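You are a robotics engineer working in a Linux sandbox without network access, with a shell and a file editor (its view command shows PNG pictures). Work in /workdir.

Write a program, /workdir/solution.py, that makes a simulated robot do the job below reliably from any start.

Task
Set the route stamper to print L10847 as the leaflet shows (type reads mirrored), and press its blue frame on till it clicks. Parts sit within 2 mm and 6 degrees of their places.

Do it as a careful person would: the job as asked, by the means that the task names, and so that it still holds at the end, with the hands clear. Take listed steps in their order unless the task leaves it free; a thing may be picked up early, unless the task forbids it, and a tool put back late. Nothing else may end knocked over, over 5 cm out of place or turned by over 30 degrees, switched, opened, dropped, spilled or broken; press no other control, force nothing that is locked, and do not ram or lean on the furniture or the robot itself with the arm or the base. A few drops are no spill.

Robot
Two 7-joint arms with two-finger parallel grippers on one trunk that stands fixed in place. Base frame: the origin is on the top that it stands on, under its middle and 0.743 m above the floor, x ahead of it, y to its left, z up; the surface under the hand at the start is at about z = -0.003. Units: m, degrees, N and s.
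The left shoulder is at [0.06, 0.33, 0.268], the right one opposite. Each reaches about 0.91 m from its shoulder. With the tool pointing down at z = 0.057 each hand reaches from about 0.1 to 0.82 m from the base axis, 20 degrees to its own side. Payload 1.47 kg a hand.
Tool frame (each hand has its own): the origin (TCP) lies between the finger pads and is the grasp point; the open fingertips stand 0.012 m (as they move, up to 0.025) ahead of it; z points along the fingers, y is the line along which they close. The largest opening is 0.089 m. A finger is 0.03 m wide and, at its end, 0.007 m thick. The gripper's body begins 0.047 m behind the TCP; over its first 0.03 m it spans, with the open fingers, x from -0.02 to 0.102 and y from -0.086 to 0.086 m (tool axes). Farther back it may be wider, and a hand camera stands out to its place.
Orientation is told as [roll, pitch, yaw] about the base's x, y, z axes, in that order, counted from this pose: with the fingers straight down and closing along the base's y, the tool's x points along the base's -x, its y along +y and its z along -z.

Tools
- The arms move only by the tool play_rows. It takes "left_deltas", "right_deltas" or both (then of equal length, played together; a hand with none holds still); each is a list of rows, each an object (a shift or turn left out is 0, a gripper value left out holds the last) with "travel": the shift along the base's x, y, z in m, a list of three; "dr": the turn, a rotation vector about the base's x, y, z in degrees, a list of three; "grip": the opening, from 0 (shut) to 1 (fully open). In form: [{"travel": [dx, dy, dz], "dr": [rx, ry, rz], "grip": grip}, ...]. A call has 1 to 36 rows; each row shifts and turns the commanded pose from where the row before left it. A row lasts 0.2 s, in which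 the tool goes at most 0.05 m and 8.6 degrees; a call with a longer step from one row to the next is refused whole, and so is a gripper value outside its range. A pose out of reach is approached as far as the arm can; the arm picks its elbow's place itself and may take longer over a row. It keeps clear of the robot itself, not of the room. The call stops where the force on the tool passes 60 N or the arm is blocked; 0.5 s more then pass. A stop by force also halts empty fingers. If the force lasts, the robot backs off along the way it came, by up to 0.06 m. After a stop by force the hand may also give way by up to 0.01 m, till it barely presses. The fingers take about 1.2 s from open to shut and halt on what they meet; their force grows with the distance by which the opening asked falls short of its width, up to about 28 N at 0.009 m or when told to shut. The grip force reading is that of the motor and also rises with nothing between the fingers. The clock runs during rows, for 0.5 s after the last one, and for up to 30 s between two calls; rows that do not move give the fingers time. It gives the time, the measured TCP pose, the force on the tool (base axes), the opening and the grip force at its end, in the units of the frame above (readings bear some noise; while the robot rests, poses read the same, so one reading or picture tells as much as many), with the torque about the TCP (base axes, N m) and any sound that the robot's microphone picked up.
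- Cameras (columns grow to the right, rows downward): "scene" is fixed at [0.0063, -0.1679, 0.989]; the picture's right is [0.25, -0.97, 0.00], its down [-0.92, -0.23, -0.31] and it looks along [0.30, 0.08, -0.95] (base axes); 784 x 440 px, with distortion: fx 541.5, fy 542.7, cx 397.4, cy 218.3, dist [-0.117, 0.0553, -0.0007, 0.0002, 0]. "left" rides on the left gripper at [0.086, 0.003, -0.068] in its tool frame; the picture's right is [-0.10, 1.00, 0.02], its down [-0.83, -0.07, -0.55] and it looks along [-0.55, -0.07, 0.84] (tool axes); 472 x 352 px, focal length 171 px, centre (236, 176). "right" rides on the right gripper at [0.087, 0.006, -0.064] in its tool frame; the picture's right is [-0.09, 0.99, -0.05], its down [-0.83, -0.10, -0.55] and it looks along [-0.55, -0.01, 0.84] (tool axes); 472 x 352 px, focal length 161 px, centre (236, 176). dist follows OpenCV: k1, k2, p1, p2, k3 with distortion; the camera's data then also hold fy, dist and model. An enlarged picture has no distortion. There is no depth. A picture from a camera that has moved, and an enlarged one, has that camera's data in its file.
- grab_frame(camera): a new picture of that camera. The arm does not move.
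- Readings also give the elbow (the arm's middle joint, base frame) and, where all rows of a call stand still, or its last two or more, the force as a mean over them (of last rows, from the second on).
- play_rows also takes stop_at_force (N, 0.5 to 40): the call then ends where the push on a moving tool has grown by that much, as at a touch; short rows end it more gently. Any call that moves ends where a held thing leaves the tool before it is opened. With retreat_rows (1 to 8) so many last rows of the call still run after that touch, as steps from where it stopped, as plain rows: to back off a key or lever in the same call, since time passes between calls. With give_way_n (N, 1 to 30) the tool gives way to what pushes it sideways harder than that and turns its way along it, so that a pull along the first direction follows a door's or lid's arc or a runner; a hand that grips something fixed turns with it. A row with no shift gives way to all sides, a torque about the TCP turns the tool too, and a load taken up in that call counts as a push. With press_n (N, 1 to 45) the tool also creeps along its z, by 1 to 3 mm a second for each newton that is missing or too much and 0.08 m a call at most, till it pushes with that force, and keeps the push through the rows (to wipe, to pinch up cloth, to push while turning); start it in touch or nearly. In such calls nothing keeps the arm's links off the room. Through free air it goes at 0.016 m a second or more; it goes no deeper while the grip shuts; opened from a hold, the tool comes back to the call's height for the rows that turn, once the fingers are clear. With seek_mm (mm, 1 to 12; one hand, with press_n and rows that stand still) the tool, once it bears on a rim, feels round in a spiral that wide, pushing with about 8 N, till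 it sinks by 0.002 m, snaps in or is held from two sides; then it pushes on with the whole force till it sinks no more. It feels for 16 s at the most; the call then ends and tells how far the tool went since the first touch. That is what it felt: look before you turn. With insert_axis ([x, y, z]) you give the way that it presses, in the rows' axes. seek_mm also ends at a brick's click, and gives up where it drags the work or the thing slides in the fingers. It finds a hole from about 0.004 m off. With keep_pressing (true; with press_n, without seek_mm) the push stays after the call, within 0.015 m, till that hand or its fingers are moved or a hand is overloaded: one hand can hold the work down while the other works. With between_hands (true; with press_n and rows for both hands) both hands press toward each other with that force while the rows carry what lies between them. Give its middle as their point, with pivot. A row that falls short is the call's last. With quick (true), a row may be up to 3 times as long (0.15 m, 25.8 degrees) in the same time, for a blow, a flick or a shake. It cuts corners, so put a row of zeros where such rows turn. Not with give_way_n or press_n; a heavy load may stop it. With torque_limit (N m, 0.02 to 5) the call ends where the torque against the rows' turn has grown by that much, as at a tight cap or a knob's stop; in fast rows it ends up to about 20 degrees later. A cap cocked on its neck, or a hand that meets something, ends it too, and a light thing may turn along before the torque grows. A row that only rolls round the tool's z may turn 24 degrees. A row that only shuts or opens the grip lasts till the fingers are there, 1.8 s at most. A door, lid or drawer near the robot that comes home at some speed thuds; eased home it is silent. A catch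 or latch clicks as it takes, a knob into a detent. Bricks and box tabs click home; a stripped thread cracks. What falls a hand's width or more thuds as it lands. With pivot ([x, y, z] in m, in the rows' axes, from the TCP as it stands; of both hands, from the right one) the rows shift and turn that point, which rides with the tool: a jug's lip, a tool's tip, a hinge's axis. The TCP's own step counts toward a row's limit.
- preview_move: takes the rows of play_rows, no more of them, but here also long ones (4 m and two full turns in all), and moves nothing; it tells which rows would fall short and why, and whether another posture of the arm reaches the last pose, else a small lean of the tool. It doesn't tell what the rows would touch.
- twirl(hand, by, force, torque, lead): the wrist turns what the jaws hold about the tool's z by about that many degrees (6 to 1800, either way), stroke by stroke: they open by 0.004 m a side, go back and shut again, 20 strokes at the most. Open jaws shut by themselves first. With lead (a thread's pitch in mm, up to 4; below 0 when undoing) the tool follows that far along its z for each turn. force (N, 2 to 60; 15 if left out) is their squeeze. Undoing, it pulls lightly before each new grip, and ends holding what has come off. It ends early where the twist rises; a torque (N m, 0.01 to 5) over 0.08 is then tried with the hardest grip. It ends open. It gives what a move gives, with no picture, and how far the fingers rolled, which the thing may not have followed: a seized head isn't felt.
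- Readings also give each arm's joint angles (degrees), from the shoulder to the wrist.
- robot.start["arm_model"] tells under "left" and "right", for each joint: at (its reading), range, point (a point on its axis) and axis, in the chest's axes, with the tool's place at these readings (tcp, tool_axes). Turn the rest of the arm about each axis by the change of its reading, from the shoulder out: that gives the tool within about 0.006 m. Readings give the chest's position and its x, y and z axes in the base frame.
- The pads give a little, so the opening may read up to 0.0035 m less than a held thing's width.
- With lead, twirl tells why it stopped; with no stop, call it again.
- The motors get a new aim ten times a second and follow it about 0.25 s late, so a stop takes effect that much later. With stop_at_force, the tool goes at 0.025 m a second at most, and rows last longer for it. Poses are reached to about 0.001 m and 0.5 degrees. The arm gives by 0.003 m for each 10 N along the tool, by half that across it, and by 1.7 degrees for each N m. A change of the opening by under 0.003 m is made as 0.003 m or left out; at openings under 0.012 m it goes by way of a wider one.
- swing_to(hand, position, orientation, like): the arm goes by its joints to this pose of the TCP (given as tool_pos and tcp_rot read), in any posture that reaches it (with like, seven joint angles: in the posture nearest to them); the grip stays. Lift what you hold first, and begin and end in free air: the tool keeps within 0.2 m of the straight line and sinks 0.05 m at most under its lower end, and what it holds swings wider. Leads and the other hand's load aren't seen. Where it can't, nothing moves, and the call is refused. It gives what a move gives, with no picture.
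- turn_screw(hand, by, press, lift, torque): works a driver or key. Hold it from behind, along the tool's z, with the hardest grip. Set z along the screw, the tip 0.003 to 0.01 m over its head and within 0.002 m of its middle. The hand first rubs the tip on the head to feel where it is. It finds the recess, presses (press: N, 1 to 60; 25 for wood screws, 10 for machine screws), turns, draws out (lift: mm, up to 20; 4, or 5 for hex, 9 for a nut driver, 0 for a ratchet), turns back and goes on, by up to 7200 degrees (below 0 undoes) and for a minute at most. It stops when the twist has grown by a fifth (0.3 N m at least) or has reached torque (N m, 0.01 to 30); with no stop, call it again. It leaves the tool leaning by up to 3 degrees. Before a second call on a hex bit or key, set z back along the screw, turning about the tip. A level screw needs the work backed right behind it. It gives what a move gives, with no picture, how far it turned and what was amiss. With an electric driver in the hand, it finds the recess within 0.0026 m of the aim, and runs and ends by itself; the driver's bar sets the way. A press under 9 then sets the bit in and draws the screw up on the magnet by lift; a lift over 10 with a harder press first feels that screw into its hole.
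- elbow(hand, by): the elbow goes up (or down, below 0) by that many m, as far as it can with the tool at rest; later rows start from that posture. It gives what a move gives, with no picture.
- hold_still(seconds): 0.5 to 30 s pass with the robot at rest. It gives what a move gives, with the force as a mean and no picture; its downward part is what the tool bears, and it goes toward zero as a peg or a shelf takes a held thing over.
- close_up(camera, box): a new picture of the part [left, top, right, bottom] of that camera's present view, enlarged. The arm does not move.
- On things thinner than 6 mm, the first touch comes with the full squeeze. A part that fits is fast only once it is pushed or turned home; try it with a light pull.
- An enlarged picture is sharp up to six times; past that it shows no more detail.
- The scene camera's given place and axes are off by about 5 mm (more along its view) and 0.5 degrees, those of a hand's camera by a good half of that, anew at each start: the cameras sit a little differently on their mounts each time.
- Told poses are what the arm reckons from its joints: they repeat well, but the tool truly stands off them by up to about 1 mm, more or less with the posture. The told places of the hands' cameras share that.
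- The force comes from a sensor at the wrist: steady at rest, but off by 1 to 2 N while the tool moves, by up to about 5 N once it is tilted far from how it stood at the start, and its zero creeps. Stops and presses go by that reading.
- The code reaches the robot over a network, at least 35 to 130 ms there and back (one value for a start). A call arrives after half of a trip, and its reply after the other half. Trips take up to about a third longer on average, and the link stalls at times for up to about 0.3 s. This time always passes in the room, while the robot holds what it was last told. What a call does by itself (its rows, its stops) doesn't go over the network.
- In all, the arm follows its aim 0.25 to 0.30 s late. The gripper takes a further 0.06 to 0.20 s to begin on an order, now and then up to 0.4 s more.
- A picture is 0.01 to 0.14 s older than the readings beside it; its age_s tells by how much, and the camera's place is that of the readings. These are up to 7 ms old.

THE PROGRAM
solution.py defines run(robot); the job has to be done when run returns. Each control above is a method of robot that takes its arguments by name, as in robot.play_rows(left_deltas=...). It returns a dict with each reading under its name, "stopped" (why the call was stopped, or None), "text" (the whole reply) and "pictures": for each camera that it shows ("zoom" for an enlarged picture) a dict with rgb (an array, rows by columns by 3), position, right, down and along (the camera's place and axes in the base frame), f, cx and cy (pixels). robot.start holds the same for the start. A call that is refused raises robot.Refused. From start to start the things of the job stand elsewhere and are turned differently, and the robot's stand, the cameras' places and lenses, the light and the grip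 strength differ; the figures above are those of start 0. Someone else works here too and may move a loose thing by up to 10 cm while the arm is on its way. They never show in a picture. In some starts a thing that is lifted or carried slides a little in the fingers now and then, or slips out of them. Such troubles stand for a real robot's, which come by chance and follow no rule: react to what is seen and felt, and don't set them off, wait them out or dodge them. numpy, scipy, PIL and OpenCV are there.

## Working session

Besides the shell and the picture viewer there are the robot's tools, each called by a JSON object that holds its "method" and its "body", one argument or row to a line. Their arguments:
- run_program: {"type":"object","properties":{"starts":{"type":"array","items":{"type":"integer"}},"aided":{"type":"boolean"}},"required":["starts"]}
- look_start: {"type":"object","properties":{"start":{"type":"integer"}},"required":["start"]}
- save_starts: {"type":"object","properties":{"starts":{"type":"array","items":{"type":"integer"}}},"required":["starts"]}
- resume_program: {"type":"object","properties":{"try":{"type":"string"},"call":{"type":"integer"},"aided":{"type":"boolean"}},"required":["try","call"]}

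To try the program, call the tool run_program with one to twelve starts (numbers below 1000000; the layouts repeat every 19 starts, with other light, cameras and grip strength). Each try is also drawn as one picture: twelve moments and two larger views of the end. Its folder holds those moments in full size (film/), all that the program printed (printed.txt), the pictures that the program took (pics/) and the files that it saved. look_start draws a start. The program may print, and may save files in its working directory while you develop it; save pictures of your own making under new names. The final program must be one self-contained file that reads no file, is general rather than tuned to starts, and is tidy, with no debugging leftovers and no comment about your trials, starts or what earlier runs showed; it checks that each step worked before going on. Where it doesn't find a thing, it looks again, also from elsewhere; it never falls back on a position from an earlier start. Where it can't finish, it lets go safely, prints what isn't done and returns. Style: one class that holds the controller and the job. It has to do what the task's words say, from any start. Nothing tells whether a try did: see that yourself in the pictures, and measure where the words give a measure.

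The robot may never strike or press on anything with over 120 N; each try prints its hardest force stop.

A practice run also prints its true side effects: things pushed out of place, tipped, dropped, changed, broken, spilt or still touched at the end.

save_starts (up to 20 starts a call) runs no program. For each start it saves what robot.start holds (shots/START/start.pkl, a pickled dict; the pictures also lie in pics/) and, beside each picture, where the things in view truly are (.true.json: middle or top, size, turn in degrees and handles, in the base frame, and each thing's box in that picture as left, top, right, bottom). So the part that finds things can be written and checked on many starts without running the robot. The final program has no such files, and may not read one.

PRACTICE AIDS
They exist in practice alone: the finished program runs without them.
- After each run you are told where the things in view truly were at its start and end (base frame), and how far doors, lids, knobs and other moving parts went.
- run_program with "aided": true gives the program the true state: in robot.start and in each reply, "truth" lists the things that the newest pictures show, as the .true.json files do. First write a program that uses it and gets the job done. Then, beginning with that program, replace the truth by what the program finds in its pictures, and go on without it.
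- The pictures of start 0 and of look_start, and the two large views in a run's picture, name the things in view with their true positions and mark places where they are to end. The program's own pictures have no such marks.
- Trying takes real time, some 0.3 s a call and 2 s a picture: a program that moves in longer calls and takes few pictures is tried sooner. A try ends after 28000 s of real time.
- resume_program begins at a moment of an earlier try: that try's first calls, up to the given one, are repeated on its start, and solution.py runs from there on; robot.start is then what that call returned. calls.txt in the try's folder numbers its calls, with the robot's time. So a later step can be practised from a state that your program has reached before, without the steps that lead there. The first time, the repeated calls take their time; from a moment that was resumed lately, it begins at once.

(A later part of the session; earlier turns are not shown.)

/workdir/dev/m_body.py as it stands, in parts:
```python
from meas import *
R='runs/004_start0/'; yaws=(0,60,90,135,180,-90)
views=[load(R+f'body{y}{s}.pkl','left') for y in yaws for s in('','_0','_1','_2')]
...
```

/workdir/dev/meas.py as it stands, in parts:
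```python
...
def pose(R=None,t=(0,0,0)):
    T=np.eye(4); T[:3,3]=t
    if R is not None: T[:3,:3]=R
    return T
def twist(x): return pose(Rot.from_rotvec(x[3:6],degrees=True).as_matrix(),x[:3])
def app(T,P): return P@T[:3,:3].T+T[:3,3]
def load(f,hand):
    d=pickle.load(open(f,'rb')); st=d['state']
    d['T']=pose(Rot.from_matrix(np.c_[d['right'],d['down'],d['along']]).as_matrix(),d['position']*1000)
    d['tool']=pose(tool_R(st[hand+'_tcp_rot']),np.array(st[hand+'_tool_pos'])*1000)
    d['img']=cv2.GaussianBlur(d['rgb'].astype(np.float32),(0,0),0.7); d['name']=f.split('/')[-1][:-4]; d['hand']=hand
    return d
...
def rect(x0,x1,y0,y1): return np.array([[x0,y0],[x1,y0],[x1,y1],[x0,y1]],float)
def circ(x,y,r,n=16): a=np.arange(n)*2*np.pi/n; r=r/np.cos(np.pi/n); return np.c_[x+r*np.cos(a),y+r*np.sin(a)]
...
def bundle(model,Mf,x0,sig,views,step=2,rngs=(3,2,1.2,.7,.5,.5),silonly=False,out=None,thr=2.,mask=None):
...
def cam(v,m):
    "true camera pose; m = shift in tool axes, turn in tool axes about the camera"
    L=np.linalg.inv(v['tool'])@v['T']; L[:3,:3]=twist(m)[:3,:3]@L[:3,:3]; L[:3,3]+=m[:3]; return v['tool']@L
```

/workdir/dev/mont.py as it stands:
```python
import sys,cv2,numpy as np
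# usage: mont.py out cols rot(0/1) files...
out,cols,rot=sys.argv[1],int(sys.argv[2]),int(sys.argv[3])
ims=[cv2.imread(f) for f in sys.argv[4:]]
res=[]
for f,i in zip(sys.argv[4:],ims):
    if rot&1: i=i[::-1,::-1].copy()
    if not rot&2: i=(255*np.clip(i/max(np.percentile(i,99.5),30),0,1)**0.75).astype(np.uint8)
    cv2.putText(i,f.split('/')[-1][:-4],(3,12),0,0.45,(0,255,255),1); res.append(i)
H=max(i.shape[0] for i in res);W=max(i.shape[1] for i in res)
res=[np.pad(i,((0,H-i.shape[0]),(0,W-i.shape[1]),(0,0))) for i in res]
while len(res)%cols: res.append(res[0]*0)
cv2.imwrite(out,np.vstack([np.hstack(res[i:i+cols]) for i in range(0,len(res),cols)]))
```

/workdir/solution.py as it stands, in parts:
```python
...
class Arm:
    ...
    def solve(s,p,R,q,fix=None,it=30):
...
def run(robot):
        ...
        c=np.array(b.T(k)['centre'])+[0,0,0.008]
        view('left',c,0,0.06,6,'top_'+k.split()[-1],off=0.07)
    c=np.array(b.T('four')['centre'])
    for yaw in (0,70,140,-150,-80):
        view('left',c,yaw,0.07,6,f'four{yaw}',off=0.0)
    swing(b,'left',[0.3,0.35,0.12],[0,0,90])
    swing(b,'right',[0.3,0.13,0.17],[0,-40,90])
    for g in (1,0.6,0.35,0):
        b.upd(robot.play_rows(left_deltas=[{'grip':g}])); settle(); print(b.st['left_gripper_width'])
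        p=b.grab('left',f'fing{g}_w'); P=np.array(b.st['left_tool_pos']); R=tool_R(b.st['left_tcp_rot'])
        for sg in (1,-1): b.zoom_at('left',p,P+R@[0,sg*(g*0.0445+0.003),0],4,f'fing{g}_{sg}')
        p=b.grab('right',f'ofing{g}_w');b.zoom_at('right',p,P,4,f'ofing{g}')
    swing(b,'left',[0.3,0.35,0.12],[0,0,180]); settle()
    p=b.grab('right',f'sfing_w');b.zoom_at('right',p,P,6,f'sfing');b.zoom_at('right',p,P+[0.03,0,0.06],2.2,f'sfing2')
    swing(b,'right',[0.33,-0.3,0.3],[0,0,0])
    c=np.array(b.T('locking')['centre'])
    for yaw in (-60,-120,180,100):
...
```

View /workdir/v/a.png

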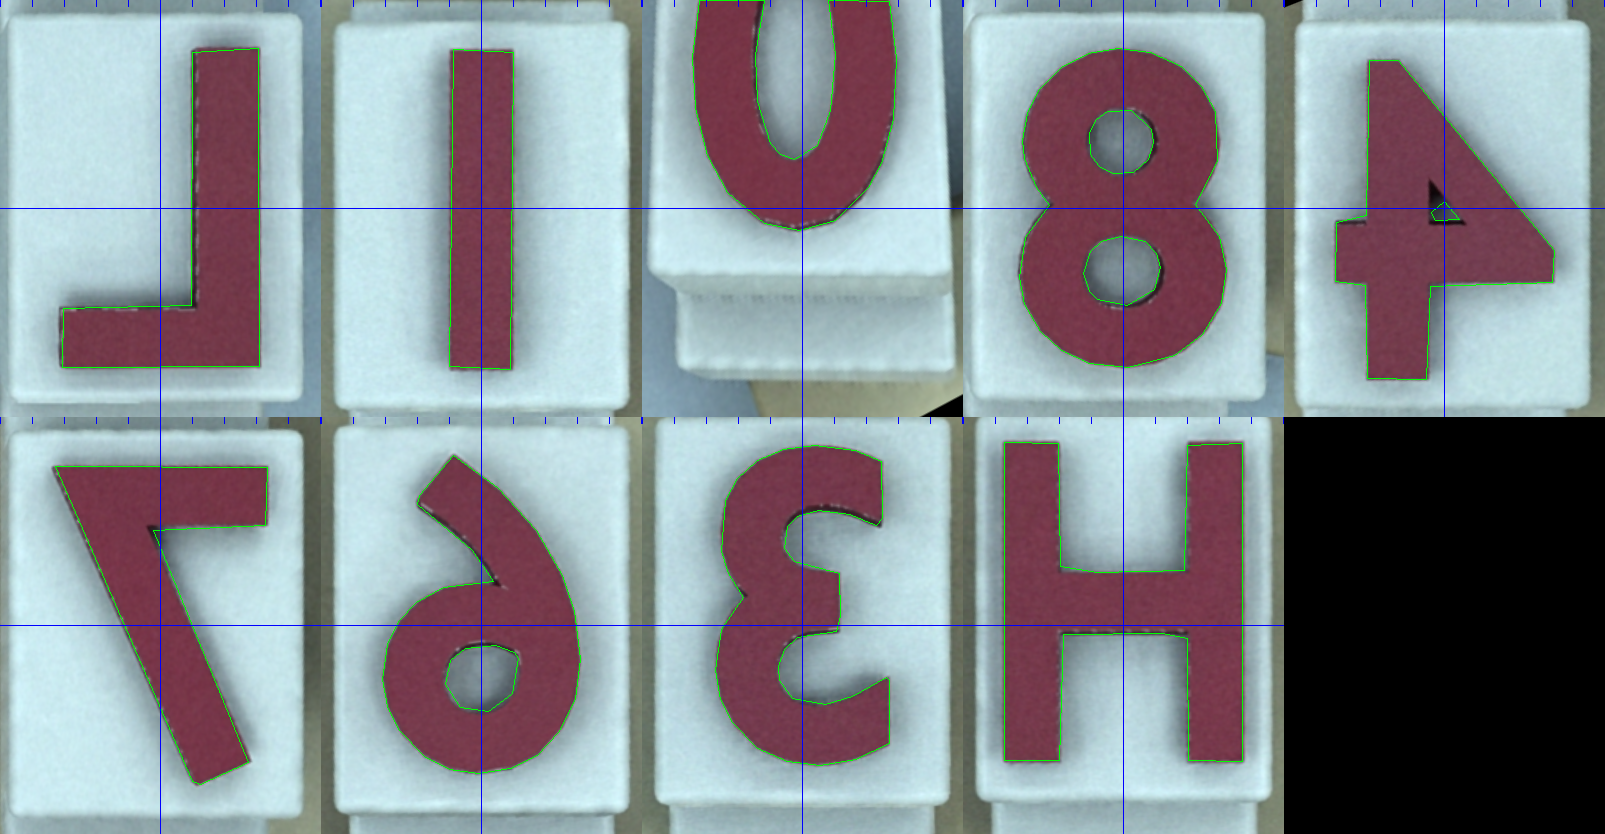

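```bash
cd /workdir; cat > dev/m_frame.py <<'E'
from meas import *
R='runs/004_start0/'; yaws=(-60,-120,180,100); S=175/172
views=[load(R+f'frame{y}{s}.pkl','right') for y in yaws for s in('','_0','_1')]
names='L W h wl ww rad px hr'.split()
d0=[172,52,9,133,27,.6,77,3.3]
def model(x):
    L,W,h,wl,ww,rad,px,hr=x[12:20]*S
    return [([rect(-L/2,L/2,-W/2,W/2),rect(-wl/2,wl/2,-ww/2,ww/2)[::-1],circ(px,0,hr)[::-1],circ(-px,0,hr)[::-1]],-h/2,h/2,rad,'tbv')]
best=None
for rx in (6,-6):
  T0=twist([251,-406,15,0,0,19])@twist([0,0,0,rx,0,0])
  def Mf(x,j): return np.linalg.inv(cam(views[j],x[6:12]))@pose(t=x[20+3*(j//3):23+3*(j//3)])@T0@twist(x[:6])
  x0=np.r_[np.zeros(12),d0,np.zeros(12)]
  x=bundle(model,Mf,x0,np.r_[1,1,.5,3,3,1,4,4,4,.3,.3,.3,[.01]*8,[.01]*12],views,rngs=(5,4,3,2,1),silonly=True,thr=5)
  sig=np.r_[5,5,.3,2,2,2,4,4,4,.5,.5,.5,.001,2,2,2,2,.01,1,1,[.4]*12]; 
  x=bundle(model,Mf,x,sig,views,rngs=(1.5,1,1,.7,.5,.5),out='f',silonly=True)
  print(x[:6],x[6:12]);print(dict(zip(names,x[12:20].round(2).tolist())));print(x[20:].reshape(-1,3).T)
E
python3 dev/m_frame.py
cat > dev/m_fing.py <<'E'
from meas import *
R='runs/004_start0/'
def rr(hw,z0,z1,r):
    a=np.radians([0,22.5,45,67.5,90]); c=np.c_[hw-r+r*np.cos(a),z1-r+r*np.sin(a)]
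    return np.vstack([[[-hw,z0],[hw,z0]],c,(c*[-1,1])[::-1]])
# finger frame: X = tool x, Y = tool z (0 at tip), Z = -tool y
F=pose(np.array([[1,0,0],[0,0,-1],[0,1,0.]]))
names='half hwp tp r hw t dzp r2'.split()
m=np.array([-1.8,.4,2.7,0,.4,-.2])
d=None
for g,tip in((1,12),(0.6,21),(0.35,24),(0,24.5)):
    views=[load(R+f'fing{g}_{s}.pkl','left') for s in(1,-1)]
    for v in views: v['img']=v['img'].mean(2,keepdims=True).repeat(3,2)
    def model(x):
        h,hwp,tp,r,hw,t,dzp,r2=x[6:14]
        return [([rr(hwp,-36,-dzp,r)],h,h+tp,0,'b'),([rr(hw,-36,0,r2)],h+tp,h+t,0,'t'),([rr(hwp,-36,-dzp,r)],-h-tp,-h,0,'t'),([rr(hw,-36,0,r2)],-h-t,-h-tp,0,'b'),
           ([rr(7.5,-60,-5,6)],h+t,h+t+5.5,0,''),([rr(7.5,-60,-5,6)],-h-t-5.5,-h-t,0,'')]
    def Mf(x,j): return np.linalg.inv(cam(views[j],m))@views[j]['tool']@twist(x[:6])@F
    w=views[0]['state']['left_gripper_width']*500
    x0=np.r_[0,0,tip,0,0,0,w,[14.5,1.3,3,15,4.8,.3,3] if d is None else d]
    x=bundle(model,Mf,x0,np.r_[1,1,2,.01,.01,.01,1,[.01]*7],views,step=1,rngs=(2,1.5,1),silonly=True,thr=5)
    x=bundle(model,Mf,x,np.r_[1,1,2,.1,.1,.1,1,[.5,.01,.5,.2,.5,.01,.01] if d is None else [.001]*7],views,step=1,rngs=(1,.7,.5,.4),silonly=True,thr=5,out='g')
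    print(w,x[:6],dict(zip(names,x[6:].round(2).tolist()))); d=x[7:]
E
python3 dev/m_fing.py; python3 dev/mont.py v/a.png 4 3 v/g_fing{1,0.35}_{1,-1}.png
```

```text
n 3126 med 0.171
n 3272 med 0.041
[ -0.64   0.63   0.05 -11.62   2.15   0.2 ] [ 1.42 -0.62  4.01 -0.4   0.42 -0.  ]
{'L': 172.0, 'W': 51.86, 'h': 8.56, 'wl': 134.7, 'ww': 27.52, 'rad': 0.62, 'px': 76.97, 'hr': 3.46}
[[-0.01  0.02  0.03 -0.04]
 [-0.05  0.02  0.02  0.01]
 [-0.11 -0.19  0.26  0.04]]
n 3127 med 0.172
n 3275 med 0.04
[-0.64  0.61  0.09  0.38  2.11  0.41] [ 1.42 -0.6   4.09 -0.4   0.42  0.01]
{'L': 172.0, 'W': 51.86, 'h': 8.56, 'wl': 134.7, 'ww': 27.52, 'rad': 0.62, 'px': 76.96, 'hr': 3.46}
[[-0.01  0.02  0.03 -0.04]
 [-0.05  0.02  0.02  0.01]
 [-0.11 -0.19  0.26  0.03]]
n 116 med 0.056
n 112 med 0.022
44.4 [-0.69  0.33 12.22  0.06 -0.   -0.06] {'half': 44.81, 'hwp': 14.57, 'tp': 1.3, 'r': 2.97, 'hw': 15.0, 't': 4.74, 'dzp': 0.3, 'r2': 3.0}
n 155 med 0.037
n 127 med 0.018
26.4 [-1.18  0.3  22.82  0.04 -0.   -0.04] {'half': 26.82, 'hwp': 14.57, 'tp': 1.3, 'r': 2.97, 'hw': 15.0, 't': 4.74, 'dzp': 0.3, 'r2': 3.0}
n 261 med 0.023
n 253 med 0.013
15.4 [-0.53  0.3  24.67  0.02  0.   -0.05] {'half': 15.6, 'hwp': 14.57, 'tp': 1.3, 'r': 2.97, 'hw': 15.0, 't': 4.74, 'dzp': 0.3, 'r2': 3.0}
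n 302 med 0.43
n 157 med 0.06
0.0 [ 0.36 -0.61 24.44 -0.01 -0.    0.  ] {'half': 0.62, 'hwp': 14.57, 'tp': 1.3, 'r': 2.97, 'hw': 15.0, 't': 4.74, 'dzp': 0.3, 'r2': 3.0}
```

View /workdir/v/a.png

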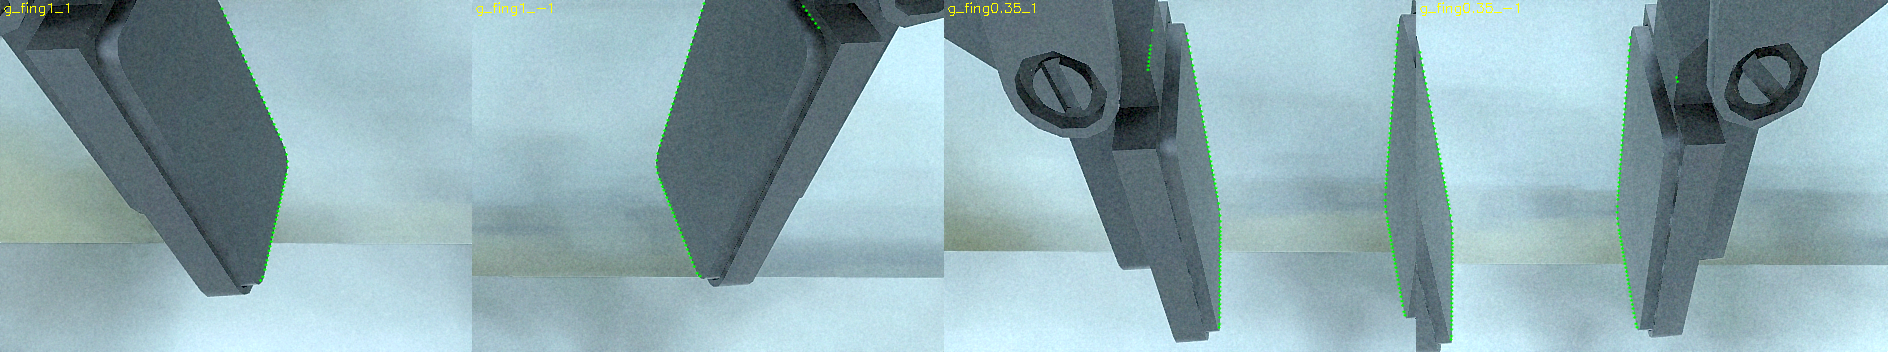

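```bash
cd /workdir; sed -i 's/\[14.5,1.3,3,15,4.8,.3,3\]/[14.5,2,3,15,7,.3,3]/; s/\[.5,.01,.5,.2,.5,.01,.01\]/[.5,.01,.5,.5,.5,.5,.5]/' dev/m_fing.py; python3 dev/m_fing.py; python3 dev/mont.py v/a.png 4 3 v/g_fing{1,0.35}_{1,-1}.png
```

```text
n 156 med 0.059
n 145 med 0.019
44.4 [ 2.5   0.4   9.66  0.06 -0.   -0.06] {'half': 43.33, 'hwp': 14.48, 'tp': 2.0, 'r': 3.01, 'hw': 15.05, 't': 7.03, 'dzp': 0.34, 'r2': 2.96}
n 166 med 0.041
n 159 med 0.024
26.4 [ 2.02  0.35 19.97  0.03  0.   -0.06] {'half': 25.94, 'hwp': 14.48, 'tp': 2.0, 'r': 3.01, 'hw': 15.05, 't': 7.03, 'dzp': 0.34, 'r2': 2.96}
n 309 med 0.032
n 281 med 0.016
15.4 [ 1.4   0.33 22.86  0.02  0.   -0.07] {'half': 15.29, 'hwp': 14.48, 'tp': 2.0, 'r': 3.01, 'hw': 15.05, 't': 7.03, 'dzp': 0.34, 'r2': 2.96}
n 324 med 0.06
n 293 med 0.044
0.0 [ 1.38  0.2  20.9  -0.01  0.    0.  ] {'half': -0.98, 'hwp': 14.48, 'tp': 2.0, 'r': 3.01, 'hw': 15.05, 't': 7.03, 'dzp': 0.34, 'r2': 2.96}
```

View /workdir/v/a.png

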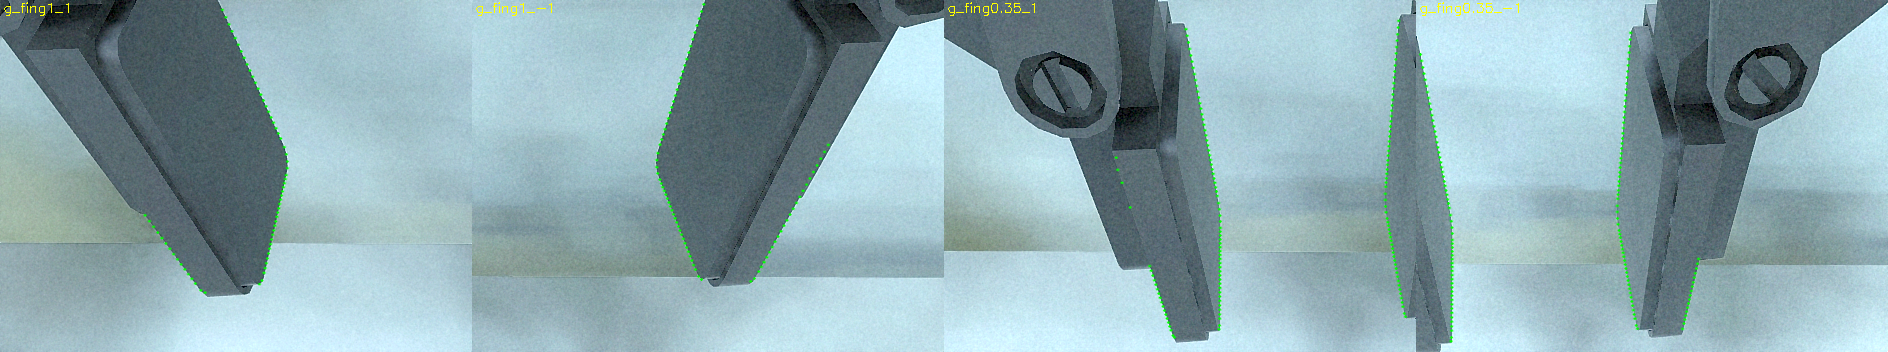

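```bash
cd /workdir; cat > dev/m_fing2.py <<'E'
from meas import *
R='runs/004_start0/'
def rr(hw,z0,z1,r):
    a=np.radians([0,22.5,45,67.5,90]); c=np.c_[hw-r+r*np.cos(a),z1-r+r*np.sin(a)]
    return np.vstack([[[-hw,z0],[hw,z0]],c,(c*[-1,1])[::-1]])
F=pose(np.array([[1,0,0],[0,0,-1],[0,1,0.]])); FL=np.diag([-1.,-1,1,1])
names='c hwp tp r hw t dzp r2'.split()
m=np.array([-1.8,.4,2.7,0,.4,-.2]); gs=(1,0.6,0.35,0)
views=[load(R+f'fing{g}_{s}.pkl','left') for g in gs[:3] for s in(1,-1)]
for v in views: v['img']=v['img'].mean(2,keepdims=True).repeat(3,2)
def model(x):
    h,hwp,tp,r,hw,t,dzp,r2=x[6:14]
    return [([rr(hwp,-33,-dzp,r)],h,h+tp,0,'b'),([rr(hw,-16,0,r2)],h+tp,h+t,0,'t'),([rect(hw-r2*.293-2,hw-r2*.293,-r2*.293-2,-r2*.293)],h+tp+.5,h+t-.5,0,'v')]
def Mf(x,j):
    v=views[j]; w=v['state']['left_gripper_width']*500
    return np.linalg.inv(cam(v,m))@v['tool']@twist(x[:6])@(FL if j%2==0 else np.eye(4))@pose(t=[0,-w,x[14+j//2]])@F
x0=np.r_[0,.3,0,0,0,0,0,14.5,2,3,15,7,.3,3,12,22,24]
x=bundle(model,Mf,x0,np.r_[2,2,.001,.2,.01,.2,.3,.3,.01,.5,.1,.5,.3,.3,2,2,2],views,step=.7,rngs=(1.5,1,.7,.5,.4,.3),silonly=True,thr=8,out='g')
print(x[:6],dict(zip(names,x[6:].round(2).tolist())),x[14:])
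E
python3 dev/m_fing2.py
cat > dev/m_glyph2.py <<'E'
from meas import *
Ms=pickle.load(open('dev/blockM.pkl','rb')); S=175/172
G4=[np.array([(-4.75,9.9),(-4.8,-0.1),(-6.8,-0.1),(-6.8,-3.95),(-4.8,-3.95),(-4.8,-9.95),(-1.0,-9.95),(-1,-3.95),(6.8,-3.95),(6.85,-1.9),(-2.9,9.9)])]
views=[load(f'runs/004_start0/{n}.pkl','left') for n in 'four0 four70 four140 four-150 four-80 top_four'.split()]
m=np.array([-1.8,.4,2.7,0,.4,-.2])
def model(x):
    w,Lf,hf,Lh,hh,hg,gx,gy,sx,sy=x[:10]
    return [([rect(-w/2,w/2,-Lf/2,Lf/2)*S],0,hf*S,.6,'tbv'),([rect(-w/2,w/2,-Lh/2,Lh/2)*S],hf*S,hh*S,.6,'tv'),([(G4[0]*[1+sx/10,1+sy/10]+[gx,gy])*S],hh*S,hg*S,0,'tb')]
def Mf(x,j): return np.linalg.inv(cam(views[j],m))@pose(t=x[14+3*j:17+3*j])@twist(np.r_[np.array([362,92,5])+x[10:13],0,0,63+x[13]])
x0=np.r_[19,34,13.4,25,27.6,30.2,0,0,0,0,np.zeros(22)]
x=bundle(model,Mf,x0,np.r_[[.01]*10,1,1,.3,1,[.3]*18],views,step=1.3,rngs=(1,.7,.5),thr=1.5,silonly=[2])
x=bundle(model,Mf,x,np.r_[[.5]*10,1,1,.3,1,[.3]*18],views,step=1.3,rngs=(.5,.5,.4,.3),thr=1.5,silonly=[2],out='k')
print(x[:10],x[10:14]); print(x[14:].reshape(-1,3).T)
E
python3 dev/m_glyph2.py
```

```text
n 592 med 0.012
[ 0.1   0.3  -0.    0.02 -0.   -0.19] {'c': 0.1, 'hwp': 14.66, 'tp': 2.0, 'r': 2.98, 'hw': 15.02, 't': 7.39, 'dzp': 0.31, 'r2': 3.0} [11.7  21.82 24.1 ]
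n 1353 med 0.056
n 1323 med 0.032
[18.94 33.98 13.29 24.89 27.77 30.39 -0.04  0.09  0.02  0.1 ] [ 0.22 -0.14  0.04 -0.08]
[[-0.14 -0.17  0.07  0.02  0.13  0.1 ]
 [-0.03  0.04  0.08 -0.08  0.21 -0.24]
 [ 0.03  0.11  0.06 -0.17 -0.11  0.13]]
```

```bash
cd /workdir
cat > /tmp/c.py <<'E'
import sys; sys.path.insert(0,'dev')
from meas import *
import json
def truth(s):
    th={}
    for c in ['scene','left','right']:
        for t in json.load(open(f'shots/{s}/pics/000_{c}.true.json'))['things']: th[t['name']]=t
    return th
def samp(p,P):
    d=(P-p['position']*1000)@np.c_[p['right'],p['down'],p['along']]; x=d[...,:2]/d[...,2:]
    if 'dist' in p: r2=(x**2).sum(-1,keepdims=True); x=x*(1+p['dist'][0]*r2+p['dist'][1]*r2**2)
    uv=(x*p['f']+[p['cx']-.5,p['cy']-.5]).astype(np.float32); uv[d[...,2]<0]=-5
    return cv2.remap(p['rgb'],uv[...,0],uv[...,1],cv2.INTER_LINEAR)
ims=[]
for s in [1,2,4,7,9,12,13,16]:
    st=pickle.load(open(f'shots/{s}/start.pkl','rb')); L=truth(s)['route stamper leaflet']
    T=twist([L['centre'][0]*1000,L['centre'][1]*1000,L['foot_top_z'][0]*1000,0,0,L['yaw']])@pose(t=[0,-96.5,0])@twist([0,0,0,62,0,0])
    X,Y=np.meshgrid(np.arange(-230,231.),np.arange(310,-20.,-1))
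    im=samp(st['pictures']['right'],app(T,np.c_[X.ravel(),Y.ravel(),0*X.ravel()]).reshape(*X.shape,3)); ims.append(im)
    f=np.log(im+4.); b=f[...,2]-f[...,0]; b-=np.median(b)
    n,lab,stt,c=cv2.connectedComponentsWithStats(cv2.morphologyEx(np.uint8(b>.35),cv2.MORPH_CLOSE,np.ones((9,9))))
    print(s,[(int(a[0]+a[2]/2-230),int(310-a[1]-a[3]/2),int(a[2]),int(a[3])) for a in stt[1:] if a[4]>600])
A=np.vstack([np.hstack(ims[:4])])
ims=[]
for s in [0,1,2,7,12,14,15,17]:
    st=pickle.load(open(f'shots/{s}/start.pkl','rb'))
    Y,X=np.meshgrid(np.arange(800,-122.,-2),np.arange(700,-150.,-2))
    im=samp(st['pictures']['scene'],np.dstack([X,Y,0*X]))
    for y in (0,330,500,600): cv2.line(im,((800-y)//2,0),((800-y)//2,500),(255,255,0))
    cv2.line(im,(0,350),(500,350),(255,255,0)); ims.append(im)
B=np.vstack([np.hstack(ims[:4]),np.hstack(ims[4:])])
cv2.imwrite('v/a.png',(255*(np.vstack([A,B])[...,::-1]/255)**.7))
E
python3 /tmp/c.py
```

```text
1 [(-27, 81, 134, 56), (124, 70, 134, 40), (-153, 70, 87, 35)]
2 [(-22, 80, 133, 59), (-147, 71, 85, 37), (128, 66, 137, 41)]
4 [(-24, 76, 137, 61), (-153, 66, 90, 37), (129, 62, 138, 42)]
7 [(-26, 80, 131, 56), (-149, 69, 85, 35), (121, 67, 133, 40)]
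9 [(-25, 80, 132, 56), (-151, 70, 86, 34), (126, 67, 134, 38)]
12 [(-23, 80, 135, 57), (-151, 70, 88, 35), (129, 68, 136, 40)]
13 [(-19, 82, 133, 56), (-144, 71, 85, 35), (131, 69, 135, 40)]
16 [(-25, 82, 128, 56), (-147, 71, 86, 35), (119, 70, 129, 40)][ WARN:0@0.806] global loadsave.cpp:1063 imwrite_ Unsupported depth image for selected encoder is fallbacked to CV_8U.
```

View /workdir/v/a.png

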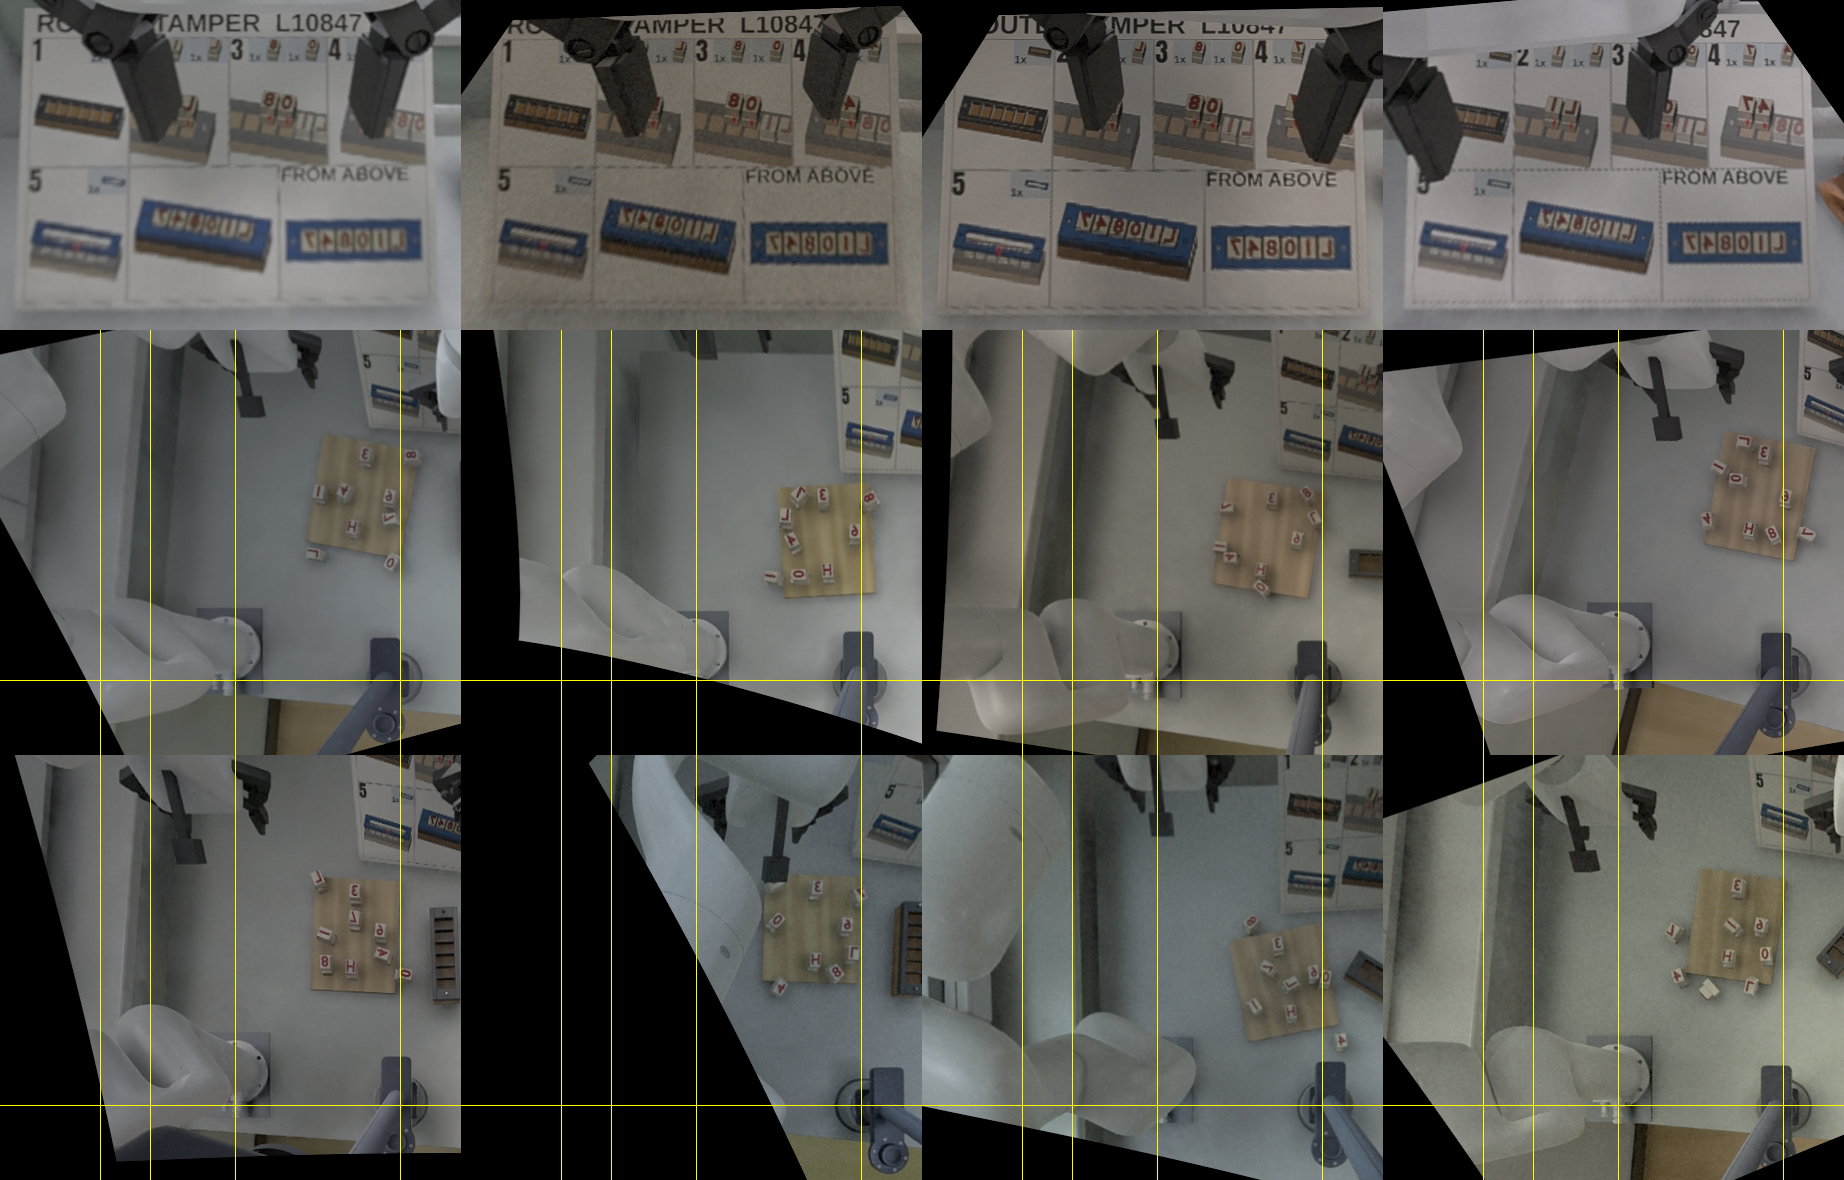

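```bash
cd /workdir; mkdir -p src; cat > src/a_shapes.py <<'E'
"""Sets the route stamper to print L10847 and presses its frame on till it clicks.

Each part is found by fitting its edges to enlarged pictures of the hand cameras.
Lengths are in mm and angles in degrees. A pose is a 4x4 matrix, in the base frame
unless said otherwise.
"""
from functools import lru_cache
from itertools import product
from types import SimpleNamespace as Record

import cv2
import numpy as np
from numpy.linalg import inv, norm
from scipy.spatial.transform import Rotation

CODE = "L10847"
HANDS = ("left", "right")

# Proportions of the parts. Their common scale is measured on the body.
LENGTH, WIDTH, BODY_HEIGHT = 172.0, 52.0, 37.7
PITCH, POCKET, PIN_X = 22.5, (20.4, 35.5), 77.0
FRAME_HEIGHT, WINDOW, HOLE = 8.8, (134.7, 27.5), 3.45
THICKNESS, FOOT, HEAD = 19.0, 34.0, 24.9
FOOT_TOP, HEAD_TOP, TYPE_TOP = 13.3, 27.75, 30.4

# The blue drawings on the leaflet, seen from above: (x, y, length, depth), and their height.
LEAFLET_MARKS = ((-150, 33, 87, 45), (-24, 37, 134, 60), (126, 32, 134, 50))
LEAFLET_MARK_HEIGHT = 64.0

# Colour contrasts, as weights on the logarithms of red, green and blue.
PLAIN, RED, BLUE, DARK = (0, 0, 0), (1, -1.3, 0.3), (-1, 0, 1), (-0.33, -0.33, -0.33)

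UP = np.array([0.0, 0.0, 1.0])
TOOL_DOWN = np.diag([-1.0, 1.0, -1.0, 1.0])


# ---------------------------------------------------------------- poses

def pose(axes=np.eye(3), origin=(0, 0, 0)):
    T = np.eye(4)
    T[:3, :3], T[:3, 3] = axes, origin
    return T


def shift(x=0.0, y=0.0, z=0.0):
    return pose(origin=(x, y, z))


def turn(x=0.0, y=0.0, z=0.0):
    return pose(cv2.Rodrigues(np.radians([x, y, z]))[0])


def nudged(T, step):
    """T shifted by step[:3] and turned about its own origin by step[3:6], in outer axes."""
    return pose(turn(*step[3:6])[:3, :3] @ T[:3, :3], T[:3, 3] + step[:3])


def apply(T, points):
    return np.asarray(points) @ T[:3, :3].T + T[:3, 3]


def unit(v):
    return v / np.maximum(norm(v, axis=-1, keepdims=True), 1e-9)


def dot(a, b):
    return (a * b).sum(-1)


def turn_between(A, B):
    return Rotation.from_matrix(B[:3, :3] @ A[:3, :3].T).as_rotvec(degrees=True)


def tilt(T):
    return np.degrees(np.arccos(np.clip(T[2, 2], -1, 1)))


def heading(v):
    return np.degrees(np.arctan2(v[1], v[0]))


def wrapped(angle):
    return (angle + 180) % 360 - 180


def levelled(T):
    """T turned by the shortest way till its z points up."""
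    return nudged(T, np.r_[0, 0, 0, unit(np.cross(T[:3, 2], UP)) * tilt(T)])


def tool_pose(position, yaw, pitch=0.0):
    return shift(*position) @ turn(z=yaw) @ turn(y=pitch) @ TOOL_DOWN


# ---------------------------------------------------------------- shapes

def rectangle(length, width, x=0.0, y=0.0):
    return np.array([(-1, -1), (1, -1), (1, 1), (-1, 1)]) * (length / 2, width / 2) + (x, y)


def arc(x, y, rx, ry, start, end, count):
    angles = np.radians(np.linspace(start, end, count))
    return np.c_[x + rx * np.cos(angles), y + ry * np.sin(angles)]


def ellipse(x, y, rx, ry, count=16):
    return arc(x, y, rx, ry, 0, 360, count + 1)[:-1]


# The mirrored faces of the type, spares included: the outline, then its holes.
GLYPHS = {
    "L": [[(6.15, 9.95), (2.3, 9.95), (2.3, -6.15), (-6.15, -6.15), (-6.15, -9.95), (6.15, -9.95)]],
    "1": [rectangle(3.8, 19.9)],
    "0": [ellipse(0, 0, 6.2, 10.0, 24), ellipse(0, 0, 2.45, 6.15)],
    "8": [np.r_[arc(0, 4.2, 6.1, 5.8, -42, 222, 15)[:-1], arc(0, -3.95, 6.45, 6.05, 135, 405, 15)[:-1]],
          ellipse(0, 4.2, 2.2, 2.0, 12), ellipse(0, -3.95, 2.55, 2.2, 12)],
    "4": [[(-4.8, 10), (-4.8, -0.1), (-6.85, -0.1), (-6.85, -3.9), (-4.8, -3.9), (-4.8, -9.95),
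           (-1, -9.95), (-1, -3.9), (6.85, -3.9), (6.85, -1.85), (-2.9, 10)],
          [(-1, -0.1), (1.3, -0.1), (-1, 2.7)]],
    "7": [[(-6.65, 9.95), (2.1, -10), (5.55, -8.5), (-0.85, 6.15), (6.65, 6.15), (6.65, 9.95)]],
    "6": [[(-1.8, 9.9), (-4.1, 7.1), (-0.6, 4.2), (1.1, 1.9), (-2.4, 1.7), (-5.2, -0.5), (-6.2, -4.1),
           (-5.1, -7.3), (-2.6, -9.5), (-0.2, -9.9), (3.3, -9), (5.9, -5.3), (6.2, -2.8), (5.1, 2.4),
           (3.4, 5.2), (1, 7.9)], ellipse(0, -3.9, 2.3, 2.2, 10)],
    "3": [[(0.8, 10), (-2.6, 9.2), (-4.8, 6.6), (-5.1, 3.4), (-3.7, 0.6), (-5.1, -1.4), (-5.4, -4),
           (-4.4, -7.3), (-1.8, -9.5), (1.1, -10), (5.4, -8.7), (5.4, -4.4), (1.4, -6.1), (-0.6, -5.8),
           (-1.5, -3.8), (-0.3, -1.9), (2.3, -1.6), (2.3, 2), (-0.5, 2.8), (-1.1, 4.4), (1, 6.1),
           (4.9, 5), (4.9, 9)]],
    "H": [[(-7.4, 10), (-7.4, -10), (-3.9, -10), (-3.9, -1.9), (3.9, -1.9), (3.9, -10), (7.4, -10),
           (7.4, 10), (3.9, 10), (3.9, 1.9), (-3.9, 1.9), (-3.9, 10)]],
}
RASTER = 6  # cells per mm in the map of a prism's cross-section


def prism(rings, z0, z1, edges="", tone=PLAIN, bevel=0.0):
    """An outline with holes, drawn out along z. edges: those to fit (top, bottom, vertical)."""
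    return Record(rings=[np.array(ring, float) for ring in rings], z0=z0, z1=z1,
                  edges=edges, tone=tone, bevel=bevel)


def box(x0, x1, y0, y1, z0, z1):
    return prism([rectangle(x1 - x0, abs(y1 - y0), (x0 + x1) / 2, (y0 + y1) / 2)], z0, z1)


def edge_samples(part, spacing):
    """Rows of: point, direction, the normals of both faces, tone and bevel."""
    def fractions(length):
        count = max(1, int(length / spacing))
        return (np.arange(count) + 1) / (count + 1)

    rows, look = [], (*part.tone, part.bevel)
    for ring in part.rings:
        sides = np.roll(ring, -1, 0) - ring
        along = np.c_[unit(sides), np.zeros(len(ring))]
        out = np.cross(along, UP)
        for i, corner in enumerate(ring):
            for key, z, face in (("t", part.z1, UP), ("b", part.z0, -UP)):
                if key in part.edges:
                    rows += [(*corner + u * sides[i], z, *along[i], *out[i], *face, *look)
                             for u in fractions(norm(sides[i]))]
            if "v" in part.edges and out[i] @ out[i - 1] < 0.5 and along[i - 1] @ out[i] > 0:
                rows += [(*corner, part.z0 + u * (part.z1 - part.z0), *UP, *out[i], *out[i - 1], *look)
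                         for u in fractions(part.z1 - part.z0)]
    return rows


def make_shape(parts, scale=1.0, spacing=1.5):
    """Joins prisms: edge samples for fitting, and a wire of points for clearance tests."""
    samples, wire = [], []
    for part in parts:
        part.rings = [scale * (ring if (cv2.contourArea(np.float32(ring), True) > 0) == (i == 0)
                               else ring[::-1]) for i, ring in enumerate(part.rings)]
        part.z0, part.z1 = scale * part.z0, scale * part.z1
        part.low = np.r_[part.rings[0].min(0), part.z0]
        part.high = np.r_[part.rings[0].max(0), part.z1]
        size = part.high - part.low
        part.section = None
        if sum(map(len, part.rings)) > 4:
            section = np.zeros(np.int32(size[1::-1] * RASTER) + 2, np.uint8)
            cv2.fillPoly(section, [np.int32((ring - part.low[:2]) * RASTER) for ring in part.rings], 1)
            part.section = cv2.erode(section, np.ones((5, 5), np.uint8)) > 0
        samples += edge_samples(part, spacing)
        for axis, a, b in product(range(3), (0, 1), (0, 1)):
            wire += [part.low + size * np.roll((u, a, b), axis)
                     for u in np.linspace(0, 1, int(np.clip(size[axis] / 3, 2, 20)))]
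    wire = np.array(wire)
    middle = (wire.min(0) + wire.max(0)) / 2
    return Record(parts=parts, samples=np.array(samples), wire=wire, middle=middle,
                  radius=norm(wire - middle, axis=1).max())


def part_shapes(scale):
    """Origins: the middle of the body's top, and of the frame's and each block's underside."""
    outline = rectangle(LENGTH, WIDTH)
    pockets = [rectangle(*POCKET, (i - 2.5) * PITCH) for i in range(6)]
    holes = [ellipse(x, 0, HOLE, HOLE) for x in (-PIN_X, PIN_X)]
    shapes = {
        "body": make_shape([prism([outline], -FOOT_TOP, 0, "tbv", DARK, 0.6),
                            prism([outline], -BODY_HEIGHT, -FOOT_TOP, "bv", DARK, 1.5),
                            prism([outline] + pockets, -1, 0, "t", PLAIN, 0.5)], scale, 2.5),
        "frame": make_shape([prism([outline, rectangle(*WINDOW)] + holes, 0, FRAME_HEIGHT,
                                   "tbv", BLUE, 0.6)], scale, 2.5)}
    for name, rings in GLYPHS.items():
        shapes[name] = make_shape([
            prism(rings, HEAD_TOP, TYPE_TOP, "tbv", RED),
            prism([rectangle(THICKNESS, HEAD)], FOOT_TOP, HEAD_TOP, "tv", PLAIN, 0.6),
            prism([rectangle(THICKNESS, FOOT)], 0, FOOT_TOP, "tbv", PLAIN, 0.6)], scale)
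    return shapes


def tip_reach(opening):
    """How far the fingertips stand ahead of the TCP; the fingers swing on 55 mm links."""
    return np.sqrt(55.0 ** 2 - (opening / 2 - 9.15) ** 2) - 30.5


@lru_cache(maxsize=None)
def hand_shape(opening, whole=True):
    """The hand in tool axes; not whole, it is only what stands before the hand's own camera."""
    tip, half = tip_reach(opening), opening / 2
    parts = [box(-28, 28, -52, 52, -80, -47), box(-62, 45, -52, 52, -280, -80)]
    for side in (-1, 1):
        parts += [box(-15, 15, side * half, side * (half + 7.4), tip - 40, tip),
                  box(-8, 8, side * (half + 7.4), side * (half + 13), tip - 40, tip - 6),
                  box(-16, 16, side * half, side * (half + 20), tip - 52, tip - 38),
                  box(-16, 16, side * min(half, 12), side * (half + 43), tip - 80, tip - 50)]
    if whole:
        parts.append(box(45, 114, -24, 24, -110, -46))
    return make_shape(parts)


def finger_shape():
    """A fingertip in detail: x across it, y along it from its end, z outward from the pad."""
    def plate(half, start, end):
        corner = arc(half - 3, end - 3, 3, 3, 0, 90, 5)
        return [np.r_[[(-half, start), (half, start)], corner, corner[::-1] * (-1, 1)]]

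    shape = make_shape([prism(plate(14.66, -33, -0.3), 0.1, 2.1, "b", DARK),
                        prism(plate(15.0, -13, 0), 2.1, 7.5, "t", DARK),
                        prism([rectangle(2, 2, 13.13, -1.88)], 2.6, 7.0, "v", DARK)], spacing=0.8)
    shape.samples = shape.samples[shape.samples[:, 7] > -0.9]
    return shape


def finger_poses(opening):
    return [turn(z=yaw) @ shift(0, -opening / 2, tip_reach(opening)) @ turn(x=90) for yaw in (0, 180)]


def hidden_by(shape, T, points, eye):
    """Which points the shape at T hides from the eye."""
    points, eye = apply(inv(T), points), apply(inv(T), eye)
    rays = eye - points + 1e-9
    hidden = np.zeros(len(points), bool)
    near = np.flatnonzero(norm(np.cross(shape.middle - points, unit(rays)), axis=1) < shape.radius)
    points, rays = points[near], rays[near]
    for part in shape.parts if len(near) else ():
        a, b = (part.low + 0.2 - points) / rays, (part.high - 0.2 - points) / rays
        enter, leave = np.minimum(a, b).max(1).clip(0), np.maximum(a, b).min(1).clip(None, 1)
        hit = np.flatnonzero(leave > enter)
        if part.section is not None and len(hit):
            depths = np.linspace(enter[hit], leave[hit], 12)[..., None]
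            cells = np.int32((points[hit] + depths * rays[hit] - part.low) * RASTER)
            hit = hit[part.section[cells[..., 1], cells[..., 0]].any(0)]
        hidden[near[hit]] = True
    return hidden


def distance_to(shape, T, points):
    """The least distance of the points from the boxes round the shape's parts; below 0 inside."""
    points = apply(inv(T), points)
    beyond = np.array([np.maximum(part.low - points, points - part.high) for part in shape.parts])
    return (norm(beyond.clip(0), axis=2) + beyond.max(2).clip(None, 0)).min()


E
cat > src/b_vision.py <<'E'
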